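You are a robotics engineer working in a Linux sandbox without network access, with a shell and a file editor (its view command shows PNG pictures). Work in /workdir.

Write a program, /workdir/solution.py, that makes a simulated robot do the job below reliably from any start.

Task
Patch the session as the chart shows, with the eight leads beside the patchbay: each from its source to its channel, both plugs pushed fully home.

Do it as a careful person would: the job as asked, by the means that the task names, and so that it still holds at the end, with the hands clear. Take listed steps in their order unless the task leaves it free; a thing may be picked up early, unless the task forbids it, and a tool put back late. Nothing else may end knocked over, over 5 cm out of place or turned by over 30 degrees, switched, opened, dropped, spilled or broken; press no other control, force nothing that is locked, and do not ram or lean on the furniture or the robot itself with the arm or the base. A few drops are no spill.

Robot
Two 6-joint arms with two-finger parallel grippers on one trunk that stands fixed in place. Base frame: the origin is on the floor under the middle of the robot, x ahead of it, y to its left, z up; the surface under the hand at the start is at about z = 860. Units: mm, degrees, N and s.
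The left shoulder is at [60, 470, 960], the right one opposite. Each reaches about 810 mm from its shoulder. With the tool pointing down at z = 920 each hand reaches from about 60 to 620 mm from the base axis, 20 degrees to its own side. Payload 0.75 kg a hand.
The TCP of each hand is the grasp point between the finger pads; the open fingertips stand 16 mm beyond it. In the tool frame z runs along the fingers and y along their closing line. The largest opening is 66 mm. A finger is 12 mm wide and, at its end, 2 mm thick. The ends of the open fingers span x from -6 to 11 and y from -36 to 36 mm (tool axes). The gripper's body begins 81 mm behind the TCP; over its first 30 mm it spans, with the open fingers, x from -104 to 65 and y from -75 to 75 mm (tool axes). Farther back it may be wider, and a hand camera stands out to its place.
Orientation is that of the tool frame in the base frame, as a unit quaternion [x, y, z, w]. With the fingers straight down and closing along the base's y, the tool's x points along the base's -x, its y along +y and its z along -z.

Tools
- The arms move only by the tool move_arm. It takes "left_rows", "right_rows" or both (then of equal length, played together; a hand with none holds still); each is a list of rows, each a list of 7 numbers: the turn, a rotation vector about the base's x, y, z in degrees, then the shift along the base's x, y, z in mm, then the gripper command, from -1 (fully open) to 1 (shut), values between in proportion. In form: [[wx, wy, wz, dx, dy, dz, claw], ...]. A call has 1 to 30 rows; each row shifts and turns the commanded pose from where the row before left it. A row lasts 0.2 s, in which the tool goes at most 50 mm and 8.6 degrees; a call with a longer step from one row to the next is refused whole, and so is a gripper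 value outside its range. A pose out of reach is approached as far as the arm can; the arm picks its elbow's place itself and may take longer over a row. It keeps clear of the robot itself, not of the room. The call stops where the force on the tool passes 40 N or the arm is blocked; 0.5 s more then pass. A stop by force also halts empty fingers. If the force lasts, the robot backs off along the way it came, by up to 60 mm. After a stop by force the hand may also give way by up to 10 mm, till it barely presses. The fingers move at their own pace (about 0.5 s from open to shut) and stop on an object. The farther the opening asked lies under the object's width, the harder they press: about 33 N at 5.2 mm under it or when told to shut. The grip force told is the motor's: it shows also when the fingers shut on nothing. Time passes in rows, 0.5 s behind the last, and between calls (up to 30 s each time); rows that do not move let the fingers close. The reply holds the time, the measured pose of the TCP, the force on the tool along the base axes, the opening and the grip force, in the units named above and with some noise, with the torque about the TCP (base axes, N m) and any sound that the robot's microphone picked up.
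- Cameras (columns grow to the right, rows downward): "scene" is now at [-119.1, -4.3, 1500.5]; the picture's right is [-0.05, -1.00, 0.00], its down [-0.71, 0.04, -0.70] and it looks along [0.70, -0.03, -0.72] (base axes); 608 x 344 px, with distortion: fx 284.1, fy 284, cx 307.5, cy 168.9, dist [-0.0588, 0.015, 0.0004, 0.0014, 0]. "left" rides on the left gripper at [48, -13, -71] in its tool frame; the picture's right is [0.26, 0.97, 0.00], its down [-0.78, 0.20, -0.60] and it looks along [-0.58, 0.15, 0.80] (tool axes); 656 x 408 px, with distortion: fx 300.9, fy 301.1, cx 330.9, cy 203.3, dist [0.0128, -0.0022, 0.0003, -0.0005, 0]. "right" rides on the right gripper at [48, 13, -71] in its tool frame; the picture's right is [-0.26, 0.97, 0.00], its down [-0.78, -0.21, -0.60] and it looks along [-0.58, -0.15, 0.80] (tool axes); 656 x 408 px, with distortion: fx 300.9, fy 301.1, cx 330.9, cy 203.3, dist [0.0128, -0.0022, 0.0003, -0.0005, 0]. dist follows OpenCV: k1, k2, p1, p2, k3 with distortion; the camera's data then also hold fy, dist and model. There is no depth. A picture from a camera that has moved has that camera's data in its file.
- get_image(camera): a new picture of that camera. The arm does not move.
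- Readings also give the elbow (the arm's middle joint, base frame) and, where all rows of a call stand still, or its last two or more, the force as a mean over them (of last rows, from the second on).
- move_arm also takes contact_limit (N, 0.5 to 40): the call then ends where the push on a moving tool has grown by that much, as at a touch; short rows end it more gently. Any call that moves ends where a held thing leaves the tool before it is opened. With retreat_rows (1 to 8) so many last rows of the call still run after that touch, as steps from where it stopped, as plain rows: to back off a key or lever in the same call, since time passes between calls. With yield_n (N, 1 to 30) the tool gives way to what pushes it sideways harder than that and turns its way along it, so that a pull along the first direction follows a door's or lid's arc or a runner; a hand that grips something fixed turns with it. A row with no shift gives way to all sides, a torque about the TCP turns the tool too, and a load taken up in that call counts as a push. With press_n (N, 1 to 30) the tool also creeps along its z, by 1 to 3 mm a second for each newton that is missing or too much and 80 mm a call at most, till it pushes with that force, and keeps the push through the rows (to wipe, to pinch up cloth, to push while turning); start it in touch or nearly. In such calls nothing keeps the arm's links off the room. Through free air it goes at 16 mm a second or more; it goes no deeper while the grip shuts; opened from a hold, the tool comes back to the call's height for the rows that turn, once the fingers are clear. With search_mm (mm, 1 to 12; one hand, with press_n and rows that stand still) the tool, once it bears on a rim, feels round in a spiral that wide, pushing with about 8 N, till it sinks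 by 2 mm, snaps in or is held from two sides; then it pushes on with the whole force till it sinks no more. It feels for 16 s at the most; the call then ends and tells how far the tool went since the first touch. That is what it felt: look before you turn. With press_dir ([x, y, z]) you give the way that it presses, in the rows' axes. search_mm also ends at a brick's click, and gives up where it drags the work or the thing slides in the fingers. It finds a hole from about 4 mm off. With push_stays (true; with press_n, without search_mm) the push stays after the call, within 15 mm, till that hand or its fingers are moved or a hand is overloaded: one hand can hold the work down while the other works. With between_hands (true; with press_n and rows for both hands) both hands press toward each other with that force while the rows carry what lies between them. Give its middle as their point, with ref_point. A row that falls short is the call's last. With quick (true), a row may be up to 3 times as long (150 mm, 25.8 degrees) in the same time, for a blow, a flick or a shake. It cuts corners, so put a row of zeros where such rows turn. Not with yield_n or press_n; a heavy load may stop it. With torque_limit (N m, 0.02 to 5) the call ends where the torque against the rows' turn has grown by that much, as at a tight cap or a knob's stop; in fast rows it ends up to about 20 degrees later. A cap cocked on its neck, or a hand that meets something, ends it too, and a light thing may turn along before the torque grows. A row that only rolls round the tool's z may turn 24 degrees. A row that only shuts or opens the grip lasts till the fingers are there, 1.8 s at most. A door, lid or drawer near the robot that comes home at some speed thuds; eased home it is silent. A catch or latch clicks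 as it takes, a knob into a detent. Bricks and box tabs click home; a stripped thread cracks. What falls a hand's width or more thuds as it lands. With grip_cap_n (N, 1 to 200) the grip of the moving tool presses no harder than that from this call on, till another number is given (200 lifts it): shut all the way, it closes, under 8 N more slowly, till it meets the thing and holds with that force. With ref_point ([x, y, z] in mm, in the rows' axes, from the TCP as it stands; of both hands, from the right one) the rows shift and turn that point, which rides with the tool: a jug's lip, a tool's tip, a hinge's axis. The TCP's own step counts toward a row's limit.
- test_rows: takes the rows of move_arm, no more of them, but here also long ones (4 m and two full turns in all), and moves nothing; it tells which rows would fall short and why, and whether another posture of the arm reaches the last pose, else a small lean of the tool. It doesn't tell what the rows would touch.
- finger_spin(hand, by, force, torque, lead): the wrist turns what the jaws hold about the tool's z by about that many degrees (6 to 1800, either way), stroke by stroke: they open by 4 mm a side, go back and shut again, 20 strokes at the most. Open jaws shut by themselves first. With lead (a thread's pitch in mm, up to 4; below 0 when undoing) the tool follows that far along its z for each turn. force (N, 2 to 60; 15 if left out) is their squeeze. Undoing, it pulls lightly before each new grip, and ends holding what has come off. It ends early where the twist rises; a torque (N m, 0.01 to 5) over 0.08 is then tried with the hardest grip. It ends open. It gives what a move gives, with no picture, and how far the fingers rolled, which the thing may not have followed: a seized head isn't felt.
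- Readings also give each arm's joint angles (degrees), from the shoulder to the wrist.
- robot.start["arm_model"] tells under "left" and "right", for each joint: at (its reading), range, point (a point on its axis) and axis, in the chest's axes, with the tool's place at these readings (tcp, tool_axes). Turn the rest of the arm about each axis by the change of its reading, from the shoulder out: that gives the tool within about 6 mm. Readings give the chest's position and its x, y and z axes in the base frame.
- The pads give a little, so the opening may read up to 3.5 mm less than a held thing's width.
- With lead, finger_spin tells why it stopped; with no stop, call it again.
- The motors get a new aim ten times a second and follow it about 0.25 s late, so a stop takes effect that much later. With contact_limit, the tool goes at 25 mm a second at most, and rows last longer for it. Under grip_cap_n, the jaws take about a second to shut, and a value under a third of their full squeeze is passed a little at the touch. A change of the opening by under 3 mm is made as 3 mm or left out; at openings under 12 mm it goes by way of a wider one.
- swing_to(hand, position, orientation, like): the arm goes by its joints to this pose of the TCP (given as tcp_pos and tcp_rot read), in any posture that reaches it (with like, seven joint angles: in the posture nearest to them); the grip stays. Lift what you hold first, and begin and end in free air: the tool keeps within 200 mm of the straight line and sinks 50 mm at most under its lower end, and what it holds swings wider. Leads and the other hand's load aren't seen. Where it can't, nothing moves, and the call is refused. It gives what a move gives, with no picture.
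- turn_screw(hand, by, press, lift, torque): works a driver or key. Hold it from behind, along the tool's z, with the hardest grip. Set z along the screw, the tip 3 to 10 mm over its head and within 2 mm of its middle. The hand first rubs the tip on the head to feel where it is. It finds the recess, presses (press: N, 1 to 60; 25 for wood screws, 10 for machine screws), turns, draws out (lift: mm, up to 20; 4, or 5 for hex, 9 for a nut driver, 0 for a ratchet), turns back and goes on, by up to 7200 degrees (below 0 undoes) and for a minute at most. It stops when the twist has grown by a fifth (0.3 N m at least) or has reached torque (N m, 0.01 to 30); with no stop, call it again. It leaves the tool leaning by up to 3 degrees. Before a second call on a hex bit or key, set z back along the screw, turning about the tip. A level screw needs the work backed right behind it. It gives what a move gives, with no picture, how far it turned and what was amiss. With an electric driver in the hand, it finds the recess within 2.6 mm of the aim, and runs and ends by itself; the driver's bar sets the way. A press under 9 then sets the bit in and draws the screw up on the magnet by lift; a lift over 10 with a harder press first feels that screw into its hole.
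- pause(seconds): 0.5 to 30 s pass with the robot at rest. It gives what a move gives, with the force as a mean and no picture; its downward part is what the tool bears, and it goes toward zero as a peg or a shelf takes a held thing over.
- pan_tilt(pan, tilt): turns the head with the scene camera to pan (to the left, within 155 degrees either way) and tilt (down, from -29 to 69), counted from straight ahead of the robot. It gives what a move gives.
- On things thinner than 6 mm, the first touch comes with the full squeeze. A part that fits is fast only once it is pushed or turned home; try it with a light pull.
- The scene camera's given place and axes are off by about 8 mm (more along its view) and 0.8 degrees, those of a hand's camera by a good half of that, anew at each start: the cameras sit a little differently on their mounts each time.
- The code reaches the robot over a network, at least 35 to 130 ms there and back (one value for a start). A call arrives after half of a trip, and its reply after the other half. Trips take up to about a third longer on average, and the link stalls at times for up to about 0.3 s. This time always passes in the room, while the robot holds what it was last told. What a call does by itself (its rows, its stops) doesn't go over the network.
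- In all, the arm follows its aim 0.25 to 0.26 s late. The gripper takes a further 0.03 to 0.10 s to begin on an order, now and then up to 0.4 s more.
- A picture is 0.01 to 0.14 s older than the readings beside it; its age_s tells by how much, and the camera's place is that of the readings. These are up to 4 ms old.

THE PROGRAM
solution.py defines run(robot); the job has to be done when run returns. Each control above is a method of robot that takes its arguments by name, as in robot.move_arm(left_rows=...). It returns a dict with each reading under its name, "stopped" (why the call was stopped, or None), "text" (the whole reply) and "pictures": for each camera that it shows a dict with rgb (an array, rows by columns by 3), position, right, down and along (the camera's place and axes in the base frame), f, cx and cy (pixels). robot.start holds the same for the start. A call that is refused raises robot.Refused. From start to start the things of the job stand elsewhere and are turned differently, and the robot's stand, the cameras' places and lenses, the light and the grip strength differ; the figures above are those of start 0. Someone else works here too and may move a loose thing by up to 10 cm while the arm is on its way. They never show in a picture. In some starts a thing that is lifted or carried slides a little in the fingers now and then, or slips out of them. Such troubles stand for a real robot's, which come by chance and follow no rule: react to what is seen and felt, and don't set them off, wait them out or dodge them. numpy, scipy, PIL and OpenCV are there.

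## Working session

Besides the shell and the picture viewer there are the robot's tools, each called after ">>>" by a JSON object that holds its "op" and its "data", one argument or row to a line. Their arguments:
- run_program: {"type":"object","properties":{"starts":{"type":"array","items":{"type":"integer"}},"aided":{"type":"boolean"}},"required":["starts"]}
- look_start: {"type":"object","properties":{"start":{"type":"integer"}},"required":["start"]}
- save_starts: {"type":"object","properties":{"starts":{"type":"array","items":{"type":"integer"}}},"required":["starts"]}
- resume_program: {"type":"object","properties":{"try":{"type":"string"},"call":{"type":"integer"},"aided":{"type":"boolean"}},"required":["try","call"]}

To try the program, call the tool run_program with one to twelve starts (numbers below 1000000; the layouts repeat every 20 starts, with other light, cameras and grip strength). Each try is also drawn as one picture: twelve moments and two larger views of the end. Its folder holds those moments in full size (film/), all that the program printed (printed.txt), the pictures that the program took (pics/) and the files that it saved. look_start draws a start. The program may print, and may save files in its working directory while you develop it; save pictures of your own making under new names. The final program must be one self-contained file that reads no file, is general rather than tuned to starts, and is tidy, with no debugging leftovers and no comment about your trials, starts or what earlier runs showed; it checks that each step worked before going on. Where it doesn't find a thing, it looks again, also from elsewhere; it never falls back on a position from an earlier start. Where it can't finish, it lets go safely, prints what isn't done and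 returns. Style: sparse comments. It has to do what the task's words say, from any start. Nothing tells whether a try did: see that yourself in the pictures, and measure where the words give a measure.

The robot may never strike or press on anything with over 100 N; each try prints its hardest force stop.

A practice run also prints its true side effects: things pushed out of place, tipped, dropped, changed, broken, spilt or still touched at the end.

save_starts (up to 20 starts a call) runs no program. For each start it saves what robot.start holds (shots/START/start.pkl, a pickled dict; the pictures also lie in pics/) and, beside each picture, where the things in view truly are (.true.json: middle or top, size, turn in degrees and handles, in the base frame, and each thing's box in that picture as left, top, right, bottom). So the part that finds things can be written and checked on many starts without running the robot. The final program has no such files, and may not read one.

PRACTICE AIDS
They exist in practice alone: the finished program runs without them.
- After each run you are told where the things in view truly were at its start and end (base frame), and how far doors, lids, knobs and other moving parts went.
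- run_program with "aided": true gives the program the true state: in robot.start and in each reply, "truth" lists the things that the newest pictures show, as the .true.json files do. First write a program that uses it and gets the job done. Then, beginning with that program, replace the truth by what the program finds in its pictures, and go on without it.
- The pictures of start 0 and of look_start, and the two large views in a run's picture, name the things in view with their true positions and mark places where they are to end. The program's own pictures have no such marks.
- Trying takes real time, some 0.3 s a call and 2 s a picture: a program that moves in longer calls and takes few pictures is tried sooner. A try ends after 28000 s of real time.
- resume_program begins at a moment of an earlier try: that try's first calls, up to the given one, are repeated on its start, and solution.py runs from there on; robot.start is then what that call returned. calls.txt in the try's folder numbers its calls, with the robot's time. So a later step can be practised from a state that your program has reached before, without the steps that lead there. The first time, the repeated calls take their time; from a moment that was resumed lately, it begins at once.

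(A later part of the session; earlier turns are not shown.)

```bash
cd /workdir && cat src/p6_job.py
```

```text
class Job:
    def __init__(self, robot):
        self.robot = robot
        self.hands = {1: Hand(robot, "left"), -1: Hand(robot, "right")}
        self.loose = {colour: [] for colour in CHART}
        self.seated, self.proud, self.reach, self.sides = {}, {}, {}, {}
        self.bay, self.setbacks = None, 0

    def standing(self, colour):
        return [key for key in self.seated if self.seated[key] == colour]

    def done(self, colour):
        return all(self.seated.get(key) == colour and not self.proud[key] for key in goals_of(colour))

    def disturb(self, colour, but=None, more=()):
        """From here on, the places of the lead's loose plugs are mere guesses."""
        places = [*more, *(plug.middle for plug in self.loose[colour] if plug is not but)]
        self.loose[colour] = [Plug(np.r_[place[:2], floor_at(place) + RADIUS], -EX, 0.0) for place in places]

    def clearance(self, place, axes, gap, but=None):
        """Distance of the hand from what it could hit, for one pose or many. The fingertips may slide along a wall."""
        points = place[..., None, :] + hand_points(gap) @ np.swapaxes(axes, -1, -2)
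        rods = [(jack(*key), jack(*key) + UP * (height + self.proud[key]), radius)
                for key in self.seated if key is not but for height, radius in ((28, RADIUS), (42, 4))]
        for plug in sum(self.loose.values(), []):
            if plug is not but and np.linalg.norm(place - plug.middle, axis=-1).min() < 120:
                rods += [(plug.middle - 10 * plug.axis, plug.middle + 15 * plug.axis, RADIUS), (plug.middle, tip_of(plug), 2)]
        rooms = np.min([outside_fixtures(points)] + [outside_rod(points, *rod) for rod in rods], 0)
        return (rooms + np.interp(hand_points(gap)[:, 2], (-30, 4), (0, 6))).min(-1)

    def nearest_hand(self, spot):
        return min(self.hands.values(), key=lambda hand: np.linalg.norm(hand.shoulder() - spot) - hand.side * spot[1])

    def use(self, hand):
        """Takes the other hand out of the way."""
        other = self.hands[-hand.side]
        if other.side * other.pose()[0][1] < 290:
            self.rest(other)
        return hand

    def rest(self, hand):
        hand.rise(150)
        hand.go(hand.within_reach(np.array([-50, hand.side * 350, 170]), upright(hand.side * 140)), pace=48)

    def scene(self):
        return View(self.robot.get_image(camera="scene")["pictures"]["scene"])

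    def bay_has_moved(self):
        view, (origin, yaw, _) = self.scene(), self.bay
        note("log", "bay", *find_bay(view), find_bay(view, origin, [yaw], (6, 6))[2])  #DEV
        return find_bay(view)[2] > max(find_bay(view, origin, [yaw], (6, 6))[2] + 0.12, 0.45)

    def look(self, hand):
        view = hand.look()
        if hand.marks < 6 and self.bay_has_moved():
            raise Trouble("the patchbay has moved")
        return view

    def set_out(self):
        """Finds the patchbay, sets each hand's readings right by it, and looks for the leads."""
        for hand in self.hands.values():
            hand.rise(150)
            hand.go((hand.shoulder() + about_z(-15 * hand.side) @ [210, 0, 150], upright(180)), gap=OPEN)
        for pan in (25, -25, 0, 0):
            self.bay = find_bay(self.scene())
            note("log", "bay", *self.bay)  #DEV
            if self.bay[2] > 0.45:
                break
            self.robot.pan_tilt(pan=pan, tilt=48)
        else:
            raise Trouble("the patchbay is not to be seen")
        self.loose = {colour: [] for colour in CHART}
        for hand in self.hands.values():
            hand.expect_bay(*self.bay[:2])
            self.calibrate(hand)
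            for distance in (275, 430):
                self.survey(hand, np.array([10, hand.side * distance, -43]), CHART)
        self.reach = {key: {side for side, hand in self.hands.items() if self.stance(hand, key, gripped(GRIP_ANGLE - 2), (0,)) is not None}
                      for key in JACKS}
        for colour, plugs in sorted(self.loose.items(), key=lambda item: not item[1]):
            emptier = -1 if sum(np.sign(list(self.sides.values()))) > 0 else 1
            self.sides[colour] = np.mean([plug.middle[1] for plug in plugs]) if plugs else self.sides.get(colour, 400 * emptier)

    def calibrate(self, hand):
        views = [hand.snap()]
        for bearing in (180, 150, 210):
            hand.go(hand.within_reach(np.array([-30, hand.side * 300, 140]), upright(bearing, -15)))
            views.append(hand.snap())
            shift = mount_shift([view.at(hand.mount.place, hand.mount.axes) for view in views], hand.gap)
            note("log", "mount", shift)  #DEV
            if shift is not None:
                hand.mount_shift = shift
                break
        for distance, height, bearing in ((160, 135, 80), (130, 170, 100), (190, 150, 60)):
            hand.go(hand.within_reach(np.array([-20, hand.side * distance, height]), upright(hand.side * bearing, -10)))
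            view = hand.look(anew=True)
            if hand.marks:
                hand.white = hand.white + white_of(view)
                return
        raise Trouble("a hand's camera doesn't find the patchbay")

    def survey(self, hand, spot, colours, bearing=180):
        options = []
        for swing, lean in product(range(-120, 121, 30), (-15, 5)):
            axes = upright(bearing + swing, lean)
            place = spot - axes @ [-24, 0, 150]
            options.append((abs(swing) / 30 + (lean > 0) + max(25 - self.clearance(place, axes, OPEN), 0), place, axes))
        for _, place, axes in sorted(options, key=lambda option: option[0]):
            if hand.joints_for(place, axes) is not None:
                hand.go(*hand.over_cords(place, axes), (place, axes), gap=OPEN, pace=48)
                return self.sight(hand.look(), colours, spot, 170)
        return []

    def sight(self, view, colours, around, within):
        """Notes the loose plugs that a view shows, and returns them."""
        def is_standing(plug, colour):
            ray = unit(plug.middle - view.place)
            return any(outside_rod(plug.middle, jack(*key), jack(*key) + UP * TIP, 10) < 0 or self.seated[key] == colour
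                       and np.linalg.norm(np.cross(self.expected(key).middle - view.place, ray)) < 13 for key in self.seated)

        seen = []
        for colour in colours:
            fresh = [plug for plug in loose_plugs(view, colour, around, within) if plug.quality > SURE and not is_standing(plug, colour)]
            note("plugs", view, colour, fresh)  #DEV
            old = [plug for plug in self.loose[colour]
                   if all(np.linalg.norm(plug.middle - new.middle) > 18 for new in fresh)]
            self.loose[colour] = (fresh + old)[:2 - len(self.standing(colour))]
            seen += [plug for plug in self.loose[colour] if any(plug is new for new in fresh)]
        return seen

    def find(self, colour):
        """The loose plugs of a lead, the outer one first. Where the lead has been handled, they are looked for anew."""
        known, standing = self.loose[colour], self.standing(colour)
        if sum(plug.quality > SURE for plug in known) < 2:
            guess = max((plug.middle for plug in known), key=lambda middle: abs(middle[1]), default=np.array([0, self.sides[colour], -43]))
            for key in standing:
                away = (guess - jack(*key)) * [1, 1, 0]
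                guess = guess - unit(away + 1e-6) * max(np.linalg.norm(away) - 210, 0)
            spots = [np.array([x, y, RADIUS + floor_at([x, y])]) for x in (-50, 60) for y in range(-480, 481, 120) if x < 0 or abs(y) > 200]
            spots = [spot for spot in spots if all(np.linalg.norm(spot - jack(*key)) < 280 for key in standing)]
            spots = [guess] + sorted(spots, key=lambda spot: np.linalg.norm(spot - guess))
            for spot in spots[:3] if standing else spots:
                hand = self.use(self.nearest_hand(spot))
                if self.survey(hand, spot, [colour], hand.side * 120):
                    break
            self.loose[colour] = [plug for plug in self.loose[colour] if plug.quality > SURE]
        return sorted(self.loose[colour], key=lambda plug: -abs(plug.middle[1]))

    def grasp(self, hand, plug):
        """The tool's pose and opening for a loose plug, chosen to keep clear of what is around it, or None."""
        level, options = unit(np.cross(plug.axis + 1e-3 * EX, UP)), []
        level = unit(np.cross(np.cross(plug.axis, level), plug.axis))
        for angle, roll, skew in product((28, 40, 55, 65, 73, 81, 90, 100, 108), range(-180, 180, 10), (0, -12, 12)):
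            axes = tool_axes(plug.axis, turn(plug.axis * np.radians(roll)) @ level, angle)
            slant = np.degrees(np.arccos(np.clip(-axes[2, 2], -1, 1)))
            if slant < 50:
                cost = 0.06 * angle + 1.5 * (angle > 30) + (slant / 25) ** 2 + 4 * abs(axes[2, 1]) + 0.2 * abs(skew)
                options.append((cost, axes @ about_z(skew)))
        if not options:
            return None
        costs, axes = (np.array(part) for part in zip(*options))
        choices = []
        for gap in (30, 22):
            corners = plug.middle + (hand_points(gap)[:8] - PAD) @ axes.swapaxes(1, 2)
            short = np.clip((floor_at(plug.middle) - corners[..., 2]).max(1), 0, None) / -axes[:, 2, 2]
            places = plug.middle - axes @ PAD - axes[..., 2] * short[:, None]
            room = np.min([self.clearance(places - axes[..., 2] * back, axes, gap, plug) for back in (0, 12, 30, 55)], 0)
            total = costs + 0.3 * (30 - gap) + np.clip(10 - room, 0, None) + 0.5 * short + 3 * np.clip(short - 4, 0, None)
            choices += [choice for choice in zip(total, room, places, axes, [gap] * len(axes)) if choice[1] > 0]
        for cost, room, place, axes, gap in sorted(choices, key=lambda choice: choice[0])[:300]:
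            if all(hand.joints_for(place - axes[:, 2] * back, axes) is not None for back in (0, 30, 55)):
                note("log", "grasp", cost, room, gap, np.degrees(np.arccos(np.clip([axes[:, 2] @ plug.axis, -axes[2, 2]], -1, 1))))  #DEV
                return place, axes, gap
        return None

    def pick(self, hand, colour, plug, grasp):
        for _ in range(2):
            place, axes, gap = grasp
            hover = hand.within_reach(place - axes[:, 2] * 55 + axes[:, 0] * 20 * (axes[:, 0] @ plug.axis) ** 2, axes)
            wide = next((wide for wide in (OPEN, 50) if self.clearance(*hover, wide, plug) > 8), 36)
            above = hand.within_reach(np.r_[hover[0][:2], max(hover[0][2] + 40, 85)], axes)
            hand.go(*hand.over_cords(*above), above, hover, gap=wide)
            seen = self.sight(hand.look(), [colour], plug.middle, 70)
            if not seen:
                self.disturb(colour)
                raise Trouble("a plug is not where it was")
            before, plug = plug, min(seen, key=lambda other: np.linalg.norm(other.middle - plug.middle))
            grasp = self.grasp(hand, plug)
            if grasp is None:
                raise Trouble("a plug can't be gripped where it lies")
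            if np.linalg.norm(plug.middle - before.middle) < 25 and np.linalg.norm(turn_of(grasp[1] @ axes.T)) < 0.45:
                break
        place, axes, gap = grasp
        self.disturb(colour, but=plug)
        hand.go(*[(place - axes[:, 2] * back, axes) for back in (50, 42, 28, 22, 14)], gap=gap, pace=14)
        hand.settle(place - UP, axes, matter=(1, 1, 0))
        hand.grip(0)
        self.take_up(hand, plug, 40 if floor_at(plug.middle) else 85)
        self.inspect(hand, colour, 4, 8)

    def take_up(self, hand, plug, height):
        place, axes = hand.pose()
        note("log", "picked at", axes.T @ (plug.middle - place))  #DEV
        if not hand.holds():
            raise Trouble("the fingers missed the plug")
        way = -plug.axis if plug.axis[2] < -0.95 else unit(UP - axes[:, 2])
        hand.go(*[hand.within_reach(place + way * rise, axes) for rise in (20, max(40, height - place[2]))], touching=True, pace=25)
        hand.held = Plug(axes.T @ (plug.middle - place) * [1, 0, 1], unit(axes.T @ plug.axis * [1, 0, 1]))

    def inspect(self, hand, colour, slide, swing):
        """Measures anew how the plug sits in the fingers, if need be with the hand turned aside."""
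        for aside in (25, -50, 25):
            if not hand.holds():
                raise Trouble("the plug has slipped out")
            view = hand.look().within(*hand.pose())
            held = held_plug(view, colour, hand.held, slide, swing)
            sure = held.quality > (0.2 if np.linalg.norm(tip_of(held) - tip_of(hand.held)) < 1.5 * slide else 0.33)
            if held.quality < 0.4:
                other = max((held_plug(view, colour, gripped(angle), 7, 20) for angle in (20, 60, 100)), key=lambda plug: plug.quality)
                if other.quality > max(held.quality + 0.04, 0.33):
                    held, sure = other, True
            note("held", hand, view, colour, held)  #DEV
            if sure:
                hand.held = held
                return
            place, axes = hand.pose()
            hand.go(hand.within_reach(place + UP * 12, about_z(aside) @ axes))
        self.lay_down(hand, colour)
        raise Trouble("the plug can't be seen in the fingers")

    def lay_down(self, hand, colour):
        """Puts the held plug on the desk beside the patchbay, or before it where the cord is too short for that."""
        spot, axes = np.array([-10, hand.side * 235]), upright(hand.side * 120, -10)
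        for key in self.standing(colour):
            if np.linalg.norm(spot - jack(*key)[:2]) > SPAN + 20:
                spot, axes = np.array([-100, jack(*key)[1] + hand.side * 100]), upright(hand.side * 90)
        place = np.r_[spot, 7 - BAY_HEIGHT + max(-(axes @ tip_of(hand.held))[2], 15)]
        hand.rise(110)
        hand.go(hand.within_reach(np.r_[spot, 110], axes), hand.within_reach(place, axes))
        hand.grip(24, grip_cap_n=200)
        hand.held = None
        self.disturb(colour, more=[place])
        hand.rise(70)

    def straighten(self, hand, colour, key, goal):
        """Swings the plug toward the line of the fingers, by its tip against a side of the patchbay. Tells whether it could."""
        held, anchors, options = hand.held, [jack(*key) + UP * 50 for key in self.standing(colour)], []
        leans = {max(hand_angle(held) + dip - 90, 0): dip for dip in (0, 10, 20, 30)}
        for (x, y, bearing), z, lean in product(wall_spots(), (-32, -22), leans):
            poses = pivoting(held, np.array([x, y, z]), bearing, lean, goal)
            place, axes = poses[0]
            room = self.clearance(*map(np.array, zip(*poses)), 12).min()
            boot = place + axes @ (held.middle + held.axis * (BOOT - 12))
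            stretch = max((np.linalg.norm(boot - anchor) for anchor in anchors), default=0)
            cost = ((30 - leans[lean]) / 12) ** 2 + 0.6 * max(7 - room, 0) + 0.08 * (z + 32) + 0.5 * (bearing % 90 > 0)
< truncated lines 258-270 >
...eld), goal)  #DEV
        hand.go(*hand.over_panel(*before[0]), *before)
        hand.go(*poses, pace=10, grip_cap_n=10)
        hand.held = gripped(goal + 7, held.middle)
        hand.go(*after, touching=True, pace=25, grip_cap_n=200)
        self.inspect(hand, colour, 4, 12)
        return True

    def stance(self, hand, key, held, swings=range(-60, 61, 10)):
        """The bearing from which the hand holds a plug upright in a jack, clear of the plugs around it, or None."""
        options, target, liked = [], jack(*key), (0, 30, -30)[self.setbacks % 3]
        for swing in swings:
            bearing = hand.inward(target) + swing
            room = self.clearance(*poised(held, bearing, target - UP * HOME_DEPTH), 24, key)
            options.append((0.05 * abs(swing - liked) + max(0.0, 10 - room), bearing))
        for _, bearing in sorted(options):
            if all(hand.joints_for(*poised(held, bearing, target + UP * z)) is not None for z in (25, -36)):
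                return bearing
        return None

    def carry(self, hand, target, bearing):
        """Takes the held plug to a point over the panel, no higher than the plugs on the way ask."""
        here = hand.tip()
        crowded = any(outside_rod(jack(*key), here * [1, 1, 0], target * [1, 1, 0] + 1e-3, 55) < 0 for key in self.seated)
        height = 75 if crowded and np.linalg.norm((here - target)[:2]) > 15 else 25
        place, axes = hand.pose()
        poses = [(place + UP * (height - 10 - here[2]), axes)] * bool(here[2] < height - 15)
        poses += [poised(hand.held, bearing, np.r_[target[:2], z]) for z in (height, target[2])]
        hand.go(*[hand.within_reach(*pose) for pose in poses])

    def insert(self, hand, colour, key, bearing):
        """Stands the held plug in a jack, short of the catch."""
        target = jack(*key)

        def at(z):
            return poised(hand.held, bearing, target + UP * z)

        self.carry(hand, target + UP * 24, bearing)
        self.inspect(hand, colour, 3, 6)
        if not ANGLES[0] < hand_angle(hand.held) < ANGLES[1] + 5:
            raise Trouble("the plug sits askew in the fingers")
        hand.go(at(9), pace=10)
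        for _ in range(9):
            held = held_plug(self.look(hand).within(*hand.pose()), colour, hand.held, 2, 4)
            note("log", "   refit", tip_of(held) - tip_of(hand.held), held.quality, hand.marks)  #DEV
            if held.quality > 0.33 and np.linalg.norm(tip_of(held) - tip_of(hand.held)) > 1.8:
                hand.held = held
            off = hand.tip() - target
            note("tip", hand, colour, key)  #DEV
            if off[2] < -4 and np.linalg.norm(off[:2]) < 4:
                break
            if off[2] > 6 or np.linalg.norm(off[:2]) > 1.6:
                hand.go(at(3.5), pace=10, touching=off[2] < 1)
            else:
                hand.go(at(-9), pace=7)
        else:
            raise Trouble("the plug doesn't enter")
        hand.go(at(-PARKED_DEPTH), pace=5, push=7, touching=True)
        note("tip", hand, colour, key)  #DEV
        self.seated[key], self.proud[key] = colour, max(HOME_DEPTH + hand.tip()[2], 5)
        self.let_go(hand, key)

    def let_go(self, hand, key):
        hand.held = None
        hand.go(hand.pose(), touching=True)
        hand.grip(24)
        hand.withdraw()
        self.gauge(hand.look(), key)

    def expected(self, key):
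        return Plug(jack(*key) + UP * (COLLAR + self.proud[key]), -UP, 0.0)

    def gauge(self, view, key):
        """The plug in a jack as a view shows it, or else as it was left. Notes how far it stands proud."""
        plug = standing_plug(view, self.seated[key], jack(*key))
        note("standing", view, self.seated[key], key, plug)  #DEV
        height = plug.middle[2] - NUT_TOP - COLLAR
        if plug.quality > 0.3 or plug.quality > 0.22 and height > 5:
            self.proud[key] = height if height > (0.8 if self.proud[key] else 2.5) else 0
        return plug if plug.quality > 0.22 else self.expected(key)

    def hover(self, hand, key):
        """Brings the open fingers over a standing plug. Returns the plug and the tool's axes for it."""
        held = gripped(GRIP_ANGLE, PAD)
        bearing = self.stance(hand, key, held)
        if bearing is None:
            self.reach[key] = self.reach[key] - {hand.side} or {-hand.side}
            raise Trouble("a jack is out of reach")
        place, axes = poised(held, bearing, jack(*key) - UP * PARKED_DEPTH)
        near = hand.within_reach(place - axes[:, 2] * 50, axes)
        above = hand.within_reach(np.r_[near[0][:2], 140], axes)
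        detour = [*hand.over_cords(*above), above] if np.linalg.norm(hand.pose()[0] - near[0]) > 55 else []
        hand.go(*detour, near, gap=28, pace=48)
        return self.gauge(self.look(hand), key), axes

    def close_at(self, hand, place, axes):
        hand.go((place - axes[:, 2] * 22, axes), (place - axes[:, 2] * 12, axes), gap=28, pace=14)
        hand.settle(place, axes)
        hand.grip(0)

    def pull(self, hand, key):
        """Takes a plug out of the jack in which it stands."""
        plug, axes = self.hover(hand, key)
        self.close_at(hand, plug.middle - axes @ PAD, axes)
        if hand.gap < 6 and not plug.quality:
            self.disturb(self.seated.pop(key), more=[plug.middle])
        self.take_up(hand, plug, 0)
        del self.seated[key]

    def press(self, colour):
        """Pushes a standing plug home: the fingers shut on its boot and bear on its body."""
        key, hand = min(((key, self.hands[side]) for key in goals_of(colour) if self.proud[key] for side in self.reach[key]),
                        key=lambda pair: np.linalg.norm(pair[1].pose()[0] - jack(*pair[0])))
        plug, axes = self.hover(self.use(hand), key)
        if not self.proud[key]:
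            return hand.withdraw()
        self.close_at(hand, plug.middle - axes @ BEYOND + UP * 4, axes)
        note("log", "closed at", hand.pose()[0] + hand.pose()[1] @ BEYOND - plug.middle, "gap", hand.gap)  #DEV
        home, again = jack(*key) + UP * COLLAR - axes @ BEYOND, self.proud[key] == DOUBTED
        snapped = self.bear_down(hand, home, axes, (27, 31) if again else (25, 28, 31, 34, 36, 38, 39, 40))
        felt = hand.pose()[0][2] - home[2]
        note("log", "felt", felt, snapped, hand.force)  #DEV
        if snapped or felt > -6:
            self.proud[key] = 0 if snapped or again and felt < 5 else max(felt - 2, 2)
        self.let_go(hand, key)
        if self.proud[key]:
            if felt <= -6:
                self.pull(hand, key)
            raise Trouble("the plug doesn't go home")

    def bear_down(self, hand, home, axes, forces):
        """Pushes harder each time till the plug snaps in. One that binds on the way is rocked instead."""
        snaps, push, aside, binds = hand.heard.count("snap"), 12, np.zeros(3), False
        for force in forces:
            before = hand.pose()[0][2] - home[2]
            aim = home + aside + UP * max(before - 12, -1)
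            steps = [2 * EX, 2 * EY, -2 * EX, -2 * EY] if binds else [UP * 3]
            try:
                hand.go(*[(aim + step, axes) for step in [*steps, 0]], pace=10, push=push, touching=True)
                felt = np.linalg.norm(hand.force)
            except Trouble:
                felt = 43
            hand.look()
            off = hand.pose()[0] - home
            note("log", "   pushed", off, round(push), aside, binds)  #DEV
            if hand.heard.count("snap") > snaps or off[2] < -8:
                break
            binds = off[2] > max(7.5, before - 2)
            aside = np.clip(aside - 0.7 * off * [1, 1, 0], -4, 4)
            push += np.clip((min(force, 28) if binds else force) - felt, -10, 8 if binds or off[2] < 7.5 else 0)
        return hand.heard.count("snap") > snaps

    def tow(self, colour):
        """Draws a lead onto the desk by its standing plug, so that the loose one comes to lie in the open."""
        key = self.standing(colour)[0]
        hand = self.use(min((self.hands[side] for side in self.reach[key]), key=lambda hand: -hand.side * self.sides[colour]))
        self.pull(hand, key)
        way = [np.r_[jack(*key)[:2], 190], (-20, hand.side * 300, 190), (-20, hand.side * 420, 90), (-10, hand.side * 400, 10)]
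        poses = [hand.within_reach(*poised(hand.held, hand.inward(np.array(tip)), np.array(tip))) for tip in way]
        hand.go(*poses, pace=25, grip_cap_n=14)
        hand.grip(0, grip_cap_n=200)
        self.sides[colour], self.loose[colour] = hand.side * 300, []
        self.inspect(hand, colour, 4, 10)

    def place(self, hand, colour):
        """Sets the held plug into the next jack of the lead's route."""
        goal, barred = GRIP_ANGLE - 8, set()
        while way := route(colour, hand.side, self.seated, self.reach, barred)[1]:
            note("log", "route", way)  #DEV
            key, angle = way[len(self.standing(colour))][0], hand_angle(hand.held)
            if ANGLES[0] < angle < ANGLES[1]:
                bearing = self.stance(hand, key, hand.held)
                if bearing is not None:
                    return self.insert(hand, colour, key, bearing)
                barred.add(key)
            elif ANGLES[1] <= angle < 118 and goal > 5 and self.straighten(hand, colour, key, goal):
                goal -= 6
            else:
                break
        self.lay_down(hand, colour)
        raise Trouble("the plug has to be gripped anew")

    def shift(self, colour):
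        """Takes a plug that stands in a spare jack on to its goal."""
        standing, goals, moves = self.standing(colour), goals_of(colour), []
        for key, (goal, other_goal) in product(standing, (goals, goals[::-1])):
            if key not in goals and goal not in self.seated and self.reach[key] & self.reach[goal]:
                other = next((other for other in standing if other != key), other_goal)
                cost = winding([(key, goal), (other, other_goal)]) + 3 * max(np.linalg.norm(jack(*goal) - jack(*other)) - SPAN, 0)
                moves.append((cost + 300 * (not self.reach[other] & self.reach[other_goal]), key, goal))
        if not moves:
            raise Trouble("a goal is taken or out of reach")
        _, key, goal = min(moves)
        hand = self.use(min((self.hands[side] for side in self.reach[key] & self.reach[goal]),
                            key=lambda hand: np.linalg.norm(hand.shoulder() - jack(*goal))))
        self.pull(hand, key)
        bearing = self.stance(hand, goal, hand.held)
        if bearing is None:
            self.reach[goal] = self.reach[goal] - {hand.side} or {-hand.side}
            raise Trouble("a jack is out of reach")
        self.insert(hand, colour, goal, bearing)

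    def advance(self, colour):
        """Moves one plug of the lead a stage on. None is pushed home before both stand in their goals."""
        standing = self.standing(colour)
        for hand in self.hands.values():
            if hand.held:
                return self.place(hand, colour)
        if len(standing) == 2:
            return self.press(colour) if set(standing) == set(goals_of(colour)) else self.shift(colour)
        for plug in self.find(colour):
            hand = self.nearest_hand(plug.middle)
            if route(colour, hand.side, self.seated, self.reach)[1] is None:
                return self.shift(colour)
            grasp = self.grasp(hand, plug)
            if grasp:
                return self.pick(self.use(hand), colour, plug, grasp)
        if not standing:
            raise Trouble("no plug of the lead can be gripped")
        self.tow(colour)

    def recover(self, colour):
        """Gets the hands clear after a step that failed, and finds the patchbay anew if it has moved."""
        for hand in self.hands.values():
            with suppress(Trouble):
                if hand.held and not hand.holds():
                    hand.held = None
                    self.disturb(colour, more=[hand.pose()[0]])
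                if hand.gap < 20:
                    hand.grip(0 if hand.held else 26, grip_cap_n=200)
                hand.rise(90)
        with suppress(Trouble):
            if self.bay_has_moved():
                self.empty_hands(colour)
                self.set_out()

    def empty_hands(self, colour):
        for hand in self.hands.values():
            if hand.held:
                with suppress(Trouble):
                    self.lay_down(hand, colour)
            if hand.gap < 20:
                hand.held = None
                hand.grip(26, grip_cap_n=200)

    def patch(self, colour):
        self.setbacks = 0
        for _ in range(24):
            if self.done(colour) or self.setbacks > 9:
                break
            try:
                self.advance(colour)
            except Trouble as trouble:
                note("log", "TROUBLE", trouble)  #DEV
                self.setbacks += 1
                self.recover(colour)
            note("point", colour, self.proud and {key[0][0] + str(key[1]): self.seated[key][:2] + str(round(self.proud[key])) for key in self.seated})  #DEV
        self.empty_hands(colour)

    def review(self):
        """Looks the patchbay over. If a plug was heard to come out, those that can't be seen are put down for another push."""
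        unsure = {key for key in self.seated if not self.proud[key]}
        for y in (114, 38, -38, -114):
            place = np.array([-95, y, 105])
            hand = self.use(self.nearest_hand(place))
            pose = hand.within_reach(place, upright(180, 10))
            hand.go(*hand.over_cords(*pose), pose, gap=OPEN, pace=48)
            view = hand.look()
            unsure -= {key for key in unsure if abs(jack(*key)[1] - y) < 100 and self.gauge(view, key).quality}
        note("log", "unsure", unsure)  #DEV
        if any("pop" in hand.heard for hand in self.hands.values()):
            self.proud.update(dict.fromkeys(unsure, DOUBTED))

    def work(self):
        self.set_out()
        order = working_order(self.sides, self.reach)
        note("log", "order", order, {side: "".join(key[0][0] + str(key[1]) for key in JACKS if side in self.reach[key]) for side in (1, -1)})  #DEV
        note("point", "start")  #DEV
        self.patch_all(order)

    def patch_all(self, order):
        for lap in range(3):
            for colour in order:
                if not self.done(colour):
                    if self.bay_has_moved():
                        self.set_out()
                    self.patch(colour)
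            if lap == 0:
                with suppress(Trouble):
                    self.review()


def run(robot):
    job = Job(robot)
    try:
        job.work()
    except Trouble as trouble:
        print("Stopped:", trouble)
    for hand in job.hands.values():
        with suppress(Trouble):
            job.rest(hand)
    left = [colour for colour in CHART if not job.done(colour)]
    print("Not patched: " + ", ".join(left) if left else "All eight leads are patched.")
```

```bash
cd /workdir && sed -n 250,275p src/p6_job.py; cat src/p4_hand.py
```

```text
        leans = {max(hand_angle(held) + dip - 90, 0): dip for dip in (0, 10, 20, 30)}
        for (x, y, bearing), z, lean in product(wall_spots(), (-32, -22), leans):
            poses = pivoting(held, np.array([x, y, z]), bearing, lean, goal)
            place, axes = poses[0]
            room = self.clearance(*map(np.array, zip(*poses)), 12).min()
            boot = place + axes @ (held.middle + held.axis * (BOOT - 12))
            stretch = max((np.linalg.norm(boot - anchor) for anchor in anchors), default=0)
            cost = ((30 - leans[lean]) / 12) ** 2 + 0.6 * max(7 - room, 0) + 0.08 * (z + 32) + 0.5 * (bearing % 90 > 0)
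            cost += np.linalg.norm(place - hand.pose()[0]) / 100 + np.linalg.norm(place - jack(*key)) / 200
            cost += max(stretch - 220, 0) / 8 if anchors else 2 * (abs(bearing) < 45)
            if room > -1 and stretch < 250:
                options.append((cost, room, leans[lean], poses, about_z(bearing) @ -EX))
        for cost, room, dip, poses, out in sorted(options, key=lambda option: option[0]):
            (place, axes), (last, last_axes) = poses[0], poses[-1]
            before = [(place + out * 22 + UP * 60, axes), (place + out * 20 + UP * 10, axes), (place + out * 18, axes)]
            after = [(last, last_axes), (last, last_axes), (last + out * 12 + UP * 5, last_axes), (last + out * 14 + UP * 45, last_axes)]
            if all(hand.joints_for(*pose) is not None for pose in before[:1] + poses[::3] + after[-1:]):
                break
        else:
            return False
        note("log", "pivot", cost, room, dip, place + axes @ tip_of(held), goal)  #DEV
        hand.go(*hand.over_panel(*before[0]), *before)
        hand.go(*poses, pace=10, grip_cap_n=10)
        hand.held = gripped(goal + 7, held.middle)
        hand.go(*after, touching=True, pace=25, grip_cap_n=200)
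        self.inspect(hand, colour, 4, 12)


SLACK = np.radians([0.29, 0.6, 0.4, 0.12, 0.1, 0.2])
COMPLIANCE = np.radians([0.4, 0.28, 0.217, 1.0, 0.53, 1.8])
FLEX = np.radians(0.35)
OPEN, NECK = 66.0, np.array([0.0, 0.0, -70.0])


class Trouble(Exception):
    """A step did not work and has to be taken again."""


def tool_axes(axis, closing, angle):
    """Axes of a tool that holds a plug at `angle` degrees to its fingers, the tip on the camera's side."""
    cos, sin, normal = np.cos(np.radians(angle)), np.sin(np.radians(angle)), np.cross(axis, closing)
    return np.array([axis * sin - normal * cos, closing, axis * cos + normal * sin]).T


def upright(bearing, lean=0.0):
    """Axes of a tool that points down, its camera toward `bearing`, leaning away from the camera by `lean`."""
    return tool_axes(-UP, about_z(bearing) @ -EY, lean)


class Hand:
    """One arm, moved in the patchbay's frame. A Kalman filter keeps track of what its readings are off by."""

    def __init__(self, robot, name):
        start = robot.start
        self.robot, self.name, self.side = robot, name, 1 if name == "left" else -1
        self.chain = Chain(start["arm_model"][name], np.array(start["chest position"]), start["chest axes"])
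        self.slack, self.claw = np.zeros(6), -1.0
        self.held, self.heard = None, ""
        self.read(start)
        self.mount = View(start["pictures"][name]).within(*self.chain.forward(self.joints)[:2])
        self.mount_shift, self.white, self.aim = np.zeros(3), np.array([0.09, -0.1]), self.joints
        self.expect_bay([380.0, 0.0, 910.0], 0.0)

    def expect_bay(self, origin, yaw):
        """State: the patchbay's origin and heading, then the lasting and the passing offsets of the joints."""
        self.state = np.r_[origin, np.radians([yaw, 0, 1.0, -1.3, 0, 0, 0]), np.zeros(6)]
        self.doubt = np.diag(np.r_[10, 10, 4, np.radians([1.5, 1.5, 1.0, 1.2, 2.5, 2.5, 2.5]), np.full(6, FLEX)] ** 2)

    def read(self, reply):
        place, axes = reply[self.name + "_tcp_pos"], Rotation.from_quat(reply[self.name + "_tcp_rot"]).as_matrix()
        self.joints = self.chain.solve(place, axes, np.radians(reply[self.name + "_joint angles"])[JOINTS])[0]
        self.gap, self.force = reply[self.name + "_finger_gap"], np.array(reply[self.name + "_contact_force"])

    def frame(self):
        return self.state[:3], turn(UP * self.state[3]), self.state[4:10] + self.state[10:]

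    def pose(self, joints=None):
        origin, frame, offsets = self.frame()
        place, axes, _ = self.chain.forward((self.joints if joints is None else joints) + offsets)
        return frame.T @ (place - origin), frame.T @ axes

    def joints_for(self, place, axes, seed=None):
        """Joint angles that bring the tool to a pose, or None where it is out of reach."""
        origin, frame, offsets = self.frame()
        joints = self.chain.reach(origin + frame @ place, frame @ axes, None if seed is None else seed + offsets)
        return None if joints is None else joints - offsets

    def shoulder(self):
        origin, frame, _ = self.frame()
        return frame.T @ (self.chain.points[1] - origin)

    def inward(self, place):
        """Bearing from a place to the shoulder."""
        return heading(self.shoulder() - place)

    def within_reach(self, place, axes):
        """The pose, with the tool raised away from the shoulder as far as is needed to reach it."""
        hinge = unit(np.cross(UP, self.shoulder() - place))
        for angle in np.radians(np.arange(0, 100, 4)):
            if self.joints_for(place, turn(hinge * angle) @ axes) is not None:
                return place, turn(hinge * angle) @ axes
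        raise Trouble("a place is out of reach")

    def path(self, poses, pace):
        """Joint angles row by row: straight lines between the poses, turning as the joints would."""
        path = [self.joints]
        for place, axes in poses:
            first, last = path[-1], self.joints_for(place, axes)
            if last is None:
                raise Trouble("a place is out of reach")
            begin = self.pose(first)[0]
            turns = [self.pose(first + (last - first) * share)[1] for share in np.linspace(0, 1, 7)]
            swing = 6 * max(np.degrees(np.linalg.norm(turn_of(b @ a.T))) for a, b in zip(turns, turns[1:]))
            count = int(max(np.linalg.norm(place - begin) / pace, swing / 7.5)) + 1
            for share in np.arange(1, count + 1) / count:
                blend = first + (last - first) * share
                straight = self.joints_for(begin + (place - begin) * share, self.pose(blend)[1], blend)
                path.append(blend if straight is None else straight)
        return path

    def go(self, *poses, gap=None, pace=40.0, push=0.0, touching=False, **options):
        """Moves through the poses. Each joint is aimed ahead by its friction and by its share of a downward push."""
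        path, rows = self.path(poses, pace), []
        note("path", self, path)  #DEV
        self.claw = self.claw if gap is None else 1 - 2 * gap / OPEN
        place, axes, _ = self.chain.forward(self.aim if touching else self.joints + self.slack)
        for before, joints in zip(path, path[1:]):
            self.slack = np.clip(self.slack + 15 * (joints - before), -SLACK, SLACK)
            self.aim = joints + self.slack - COMPLIANCE * self.chain.forward(joints)[2][2] * push / 1000
            next_place, next_axes, _ = self.chain.forward(self.aim)
            row = np.r_[np.degrees(turn_of(next_axes @ axes.T)), next_place - place]
            parts = int(max(np.linalg.norm(row[:3]) / 8.55, np.linalg.norm(row[3:]) / 49.5)) + 1
            rows += [row / parts] * parts
            place, axes = next_place, next_axes
        for first in range(0, len(rows), 30):
            reply = self.play(rows[first:first + 30], **options)
            if reply["stopped"]:
                raise Trouble("the arm was stopped")

    def settle(self, place, axes, matter=(1, 1, 1)):
        """A last short move, repeated where the joints' friction leaves the tool off along the axes that matter."""
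        for _ in range(3):
            self.go((place, axes), pace=14)
            if np.linalg.norm((self.pose()[0] - place) * matter) < 2.5 or self.force[2] > 12:
                return

    def withdraw(self):
        """Backs the open fingers out from among the cords. A loop that tugs at a finger's neck is tipped off sideways."""
        place, axes = self.pose()
        way = -axes[:, 2] if axes[2, 2] < -0.7 else UP
        low = place + way * max((72 - place[2]) / way[2], 10)
        for roll in (0, 45, -45, 60, -60):
            rolled = axes @ turn(EX * np.radians(roll))
            begin = low + (axes - rolled) @ NECK
            with suppress(Trouble):
                if roll:
                    self.go((low, axes), (begin, rolled), pace=30)
                self.go(self.within_reach(begin + way * 10 * bool(roll), rolled), pace=20)
                self.go(self.within_reach(begin + way * 60, rolled), pace=10, contact_limit=7)
                return
            note("log", "SNAG", roll)  #DEV

    def rise(self, height):
        """Backs out along the fingers and goes up to a height, unless the tool is there already."""
        if not self.held and floor_at(self.pose()[0]) == 0 and self.pose()[0][2] < 100:
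            self.withdraw()
        place, axes = self.pose()
        if place[2] < height - 10:
            back = place + (UP if self.held else -axes[:, 2]) * min(25, height - place[2])
            self.go(self.within_reach(back, axes), self.within_reach(np.r_[back[:2], height], axes))

    def over_cords(self, place, axes):
        """Poses on the way to another that keep the empty hand above the cords on the panel."""
        here, here_axes = self.pose()
        over = [abs(end[1]) < BAY_HALF[1] + 15 for end in (here, place)]
        if not any(over) and here[1] * place[1] > 0 or np.linalg.norm((here - place)[:2]) < 30:
            return []
        return [self.within_reach(np.r_[end[:2], 150], turned) for end, turned, needed in
                ((here, here_axes, over[0] or not over[1]), (place, axes, over[1] or not over[0])) if needed and end[2] < 135]

    def over_panel(self, place, axes):
        """Poses on the way to another that keep a held plug above those in the panel, if the way leads across it."""
        here, here_axes = self.pose()
        if not floor_at(np.linspace(here, place, 12)).max() == 0:
            return []
        return [self.within_reach(np.r_[end[:2], 115], turned) for end, turned in ((here, here_axes), (place, axes))]

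    def play(self, rows, **options):
        rows = [[*map(float, row), self.claw] for row in rows]
        try:
            reply = self.robot.move_arm(**{self.name + "_rows": rows}, **options)
        except self.robot.Refused as refusal:
            raise Trouble("a move was refused") from refusal
        self.take_in(reply)
        if reply["stopped"]:
            self.slack, self.aim = np.zeros(6), self.joints
        return reply

    def take_in(self, reply):
        before = self.joints
        self.read(reply)
        self.heard += str(reply.get("heard") or "")
        keep = np.exp(-0.03 - np.linalg.norm(self.joints - before) / 0.7)
        decay = np.r_[np.ones(10), np.full(6, keep)]
        self.state = self.state * decay
        self.doubt = self.doubt * np.outer(decay, decay) + np.diag((1 - decay ** 2) * FLEX ** 2)

    def grip(self, gap, **options):
        self.claw = 1 - 2 * gap / OPEN
        return self.play([np.zeros(6)], **options)

    def holds(self):
        return 9.5 < self.gap < 15.5

    def tip(self):
        place, axes = self.pose()
        return place + axes @ tip_of(self.held)

    def camera(self, view):
        place, axes = self.pose()
        return view.at(place + axes @ (self.mount.place + self.mount_shift), axes @ self.mount.axes)

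    def snap(self):
        reply = self.robot.get_image(camera=self.name)
        self.heard += str(reply.get("heard") or "")
        view = View(reply["pictures"][self.name], self.white)
        axes = view.axes @ self.mount.axes.T
        self.joints = self.chain.solve(view.place - axes @ self.mount.place, axes, self.joints)[0]
        return self.camera(view)

    def look(self, anew=False):
        """A new view in the patchbay's frame, corrected by the panel where it shows. The patchbay may have been jogged."""
        view = self.snap()
        _, frame, offsets = self.frame()
        jacobian = self.chain.forward(self.joints + offsets)[2]
        shifts, turns = frame.T @ jacobian[:3], frame.T @ jacobian[3:]
        by_joint = np.vstack([shifts + np.cross(turns.T, view.place - self.pose()[0]).T, turns])
        by_state = np.c_[np.vstack([-frame.T, np.zeros((3, 3))]), -np.r_[np.cross(UP, view.place), UP], by_joint, by_joint]
        state, prior, self.marks = self.state, self.doubt, 0
        for jog, needed in ((0.02, 3), (1.0, 10)):
            loosened = prior + np.diag(np.r_[6, 6, 0, 0.025, np.zeros(12)] * jog) ** 2
            doubt = by_state @ loosened @ by_state.T + np.diag([0.01] * 3 + [1e-6] * 3)
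            reach = float(np.clip(round(3 * np.sqrt(np.diag(doubt) @ [1, 1, 0, 2e4, 2e4, 0])), 5, 16))
            fit = register_anew(view, doubt) if anew else register(view, doubt, np.zeros(6), reach)
            if fit and fit[2] >= max(needed, 1.5 * self.marks + 2):
                nudge, left, self.marks, missed = fit
                gain = loosened @ by_state.T @ np.linalg.inv(doubt)
                self.state, self.doubt = state + gain @ nudge, loosened - gain @ (doubt - left) @ gain.T
                note("log", "   look jogged", fit[2:]) if jog == 1 else None  #DEV
                if self.marks > 0.4 * missed:
                    break
        note("look", self, view, self.camera(view), reach, self.marks and (0, 0, self.marks, missed))  #DEV
        return self.camera(view)
```

```bash
cd /workdir && cat src/p1_bay.py src/p2_kin.py
```

```text
# The patchbay, in its own frame: origin amid the jacks on the panel, x to the back, y to the left.
PITCH, ROW, BAY_HALF, BAY_HEIGHT = 38.0, 30.0, np.array([70.0, 175.0]), 50.0
LABEL_ROWS, LABEL_HALF, NUT_TOP = ((45.85, 63.15), (-64.55, -44.75)), 18.0, 0.3
EX, EY = np.array([1.0, 0.0, 0.0]), np.array([0.0, 1.0, 0.0])


def jack(row, number):
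    return np.array([ROW if row == "source" else -ROW, (4.5 - number) * PITCH, NUT_TOP])


def panel_drawing(points, soft):
    """Brightness of the panel at these points, with edges blurred over `soft` mm."""
    x, y = points[..., 0], points[..., 1]

    def inside(depth):
        return np.clip(0.5 + depth / soft, 0, 1)

    across = (y + 4 * PITCH) % PITCH - PITCH / 2
    in_row = inside(4 * PITCH - np.abs(y))
    label = sum(inside(x - low) * inside(high - x) for low, high in LABEL_ROWS) * inside(LABEL_HALF - np.abs(across))
    along = np.abs(x) - ROW
    hexagon = np.maximum(np.abs(across), 0.5 * np.abs(across) + 0.866 * np.abs(along))
    nut = inside(7.0 - hexagon) * inside(np.hypot(along, across) - 3.8)
    return ((label + 0.6 * nut) * in_row).astype(np.float32)


def panel_marks():
    """Points of the panel that can be matched, each with the half size of its patch."""
    marks = [(jack(row, n), 9.5, 9.5) for row in ("source", "channel") for n in range(1, 9)]
    for low, high in LABEL_ROWS:
        for k in range(-4, 5):
            marks += [(np.array([x, k * PITCH, 0.0]), 4.0, 5.0) for x in (low, high)]
    return marks


def find_bay(view, middle=(380.0, 0.0, 910.0), yaws=range(-20, 21, 2), reach=(231, 375)):
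    """Origin and heading of the patchbay in a distant view, with the quality of the match."""
    step, best = 3.0, (None, 0.0, -1.0)
    drawing = panel_drawing(grid([0, 0, 0], EX, EY, 69, 165, step), 6.0)
    for yaw in yaws:
        axes = about_z(yaw)
        points = grid(middle, axes[:, 0], axes[:, 1], 69 + reach[0], 165 + reach[1], step)
        score = cv2.matchTemplate(view.sample(view.rgb.min(2).astype(np.float32), points), drawing, cv2.TM_CCOEFF_NORMED)
        place, quality = peak(score)
        if quality > best[2]:
            offset = (place - (np.array(score.shape) - 1) / 2) * step
            best = (middle + axes[:, :2] @ offset, float(yaw), quality)
    return best


def match_marks(view, grey, reach, step):
    """Correlation map of each mark that the view shows, over shifts of up to `reach` mm."""
    maps = []
    for point, half_x, half_y in panel_marks():
        sight = point - view.place
        distance = np.linalg.norm(sight)
        corners = point + np.array([[a * half_x, b * half_y, 0] for a in (-1, 1) for b in (-1, 1)])
        if not view.shows(view.project(corners)).all() or -sight[2] < 0.25 * distance:
            continue
        soft = max(2 * step, 2.0 * distance / view.lens[0, 0])
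        patch = panel_drawing(grid(point, EX, EY, half_x, half_y, step), soft)
        cells = (np.array(patch.shape) - 1) // 2 + round(reach / step)
        image = view.sample(grey, grid(point, EX, EY, cells[0] * step, cells[1] * step, step))
        contrast = cv2.matchTemplate(image, patch - patch.mean(), cv2.TM_CCORR) / (patch.var() * patch.size)
        maps.append((point, cv2.matchTemplate(image, patch, cv2.TM_CCOEFF_NORMED) * np.clip(contrast / 25, 0, 1)))
    return maps


def nudged(view, nudge):
    return view.at(view.place + nudge[:3], turn(nudge[3:]) @ view.axes)


def register(view, doubt, nudge, reach):
    """Fits the nudge that puts the panel's marks on a view. Returns it, its covariance, marks found and missed."""
    grey, weight = view.rgb.astype(np.float32).mean(2), np.linalg.cholesky(np.linalg.inv(doubt)).T
    maps = match_marks(nudged(view, nudge), grey, reach, 1.0)
    if len(maps) < 3:
        return None
    votes = sum(cv2.dilate(np.clip(score, 0, 1) ** 3, np.ones((3, 3))) for _, score in maps)
    nudge = nudge - np.r_[peak(cv2.GaussianBlur(votes, (0, 0), 1.5))[0] - round(reach), 0, 0, 0, 0]
    for span, step in ((min(reach, 7.0), 0.5), (3.0, 0.5), (1.5, 0.25)):
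        moved, points, pixels = nudged(view, nudge), [], []
        maps = match_marks(moved, grey, span, step)
        for point, score in maps:
            place, quality = peak(score)
            offset = place * step - span
            if quality > 0.68 and np.abs(offset).max() < span - step:
                points.append(point)
                pixels.append(moved.project(point + np.r_[offset, 0]))
        if len(points) < 3:
            return None

        def errors(x):
            miss = (nudged(view, x).project(points) - pixels) / 0.8
            size = np.linalg.norm(miss, axis=1, keepdims=True) + 1e-9
            return np.r_[(miss * np.sqrt(4 * np.log1p(size ** 2 / 4)) / size).ravel(), weight @ x]

        fit = least_squares(errors, nudge, x_scale=np.sqrt(np.diag(doubt)), max_nfev=30)
        nudge = fit.x
    found = int((np.linalg.norm(nudged(view, nudge).project(points) - pixels, axis=1) < 2.0).sum())
    if found < 3 or np.sum((weight @ nudge) ** 2) > 16 + 2 * found:
        return None
    return nudge, np.linalg.inv(fit.jac.T @ fit.jac), found, len(maps) - found


def register_anew(view, doubt):
    """Like register, where the view may be off by more than one jack."""
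    def best(fits):
        return max(filter(None, fits), key=lambda fit: fit[2] - 0.5 * fit[3], default=None)

    fit = None
    for nudge in [np.zeros(6), *np.random.default_rng(0).multivariate_normal(np.zeros(6), 1.5 * doubt, 80)]:
        fit = best([fit, register(view, doubt, nudge, 16.0)])
        if fit and fit[2] >= 25:
            return best(register(view, doubt, fit[0] + np.r_[EY * PITCH * k, 0, 0, 0], 7.0) for k in (0, -1, 1))
    return None


JOINTS = [0, 1, 3, 4, 5, 6]


class Chain:
    """Kinematics of one arm, in the base frame."""

    def __init__(self, model, chest, chest_axes):
        frame = np.array(chest_axes, float).T
        self.zero = np.radians(np.array(model["at"])[JOINTS])
        self.limits = np.radians(np.array(model["range"])[JOINTS])
        self.points = np.array(model["point"])[JOINTS] @ frame.T + chest
        self.axes = [unit(frame @ axis) for axis in np.array(model["axis"])[JOINTS]]
        self.tcp = frame @ model["tcp"] + chest
        self.tool = Rotation.from_matrix(frame @ np.array(model["tool_axes"]).T).as_matrix()
        shoulder, elbow, _, wrist = self.points[1:5]
        self.wrist = self.tool.T @ (wrist - self.tcp)
        self.span = np.linalg.norm(elbow - shoulder) + np.linalg.norm(wrist - elbow) - 8

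    def forward(self, joints):
        """Place and axes of the tool, and the Jacobian."""
        spin, shift, points, axes = np.eye(3), np.zeros(3), [], []
        for point, axis, angle in zip(self.points, self.axes, joints - self.zero):
            points.append(spin @ point + shift)
            axes.append(spin @ axis)
            step = cv2.Rodrigues(axis * angle)[0]
            shift = shift + spin @ (point - step @ point)
            spin = spin @ step
        place = spin @ self.tcp + shift
        return place, spin @ self.tool, np.vstack([np.cross(axes, place - np.array(points)).T, np.array(axes).T])

    def solve(self, place, axes, joints):
        """Joint angles for a pose, found from the given ones on, and how far they fall short in mm."""
        scale = np.array([1, 1, 1, 200, 200, 200])
        for _ in range(40):
            now, now_axes, jacobian = self.forward(joints)
            miss = np.r_[place - now, turn_of(axes @ now_axes.T)] * scale
            if np.linalg.norm(miss) < 0.01:
                break
            jacobian = jacobian * scale[:, None]
            step = np.linalg.solve(jacobian.T @ jacobian + 25 * np.eye(6), jacobian.T @ miss)
            joints = joints + step * min(1, 0.4 / np.abs(step).max())
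        return joints, float(np.linalg.norm(miss))

    def reach(self, place, axes, seed=None):
        """Joint angles for a pose, well within their ranges and with the wrist bent down, or None."""
        arm = place + axes @ self.wrist - self.points[1]
        if np.linalg.norm(arm) > self.span:
            return None
        if seed is None:
            waist = self.axes[0][2] * np.radians(heading(arm))
            seed = np.array([waist, 0.2, 1.3, 0.0, 1.3, 0.0])
            seed[5] = turn_of(axes @ self.forward(seed)[1].T) @ self.forward(seed)[2][3:, 5]
        joints, miss = self.solve(place, axes, seed)
        joints = np.radians(wrap(np.degrees(joints)))
        inside = np.all(np.abs(joints - self.limits.mean(1)) < np.diff(self.limits).ravel() / 2 - 0.07)
        return joints if miss < 0.5 and inside and abs(joints[3]) < 2.3 else None
```

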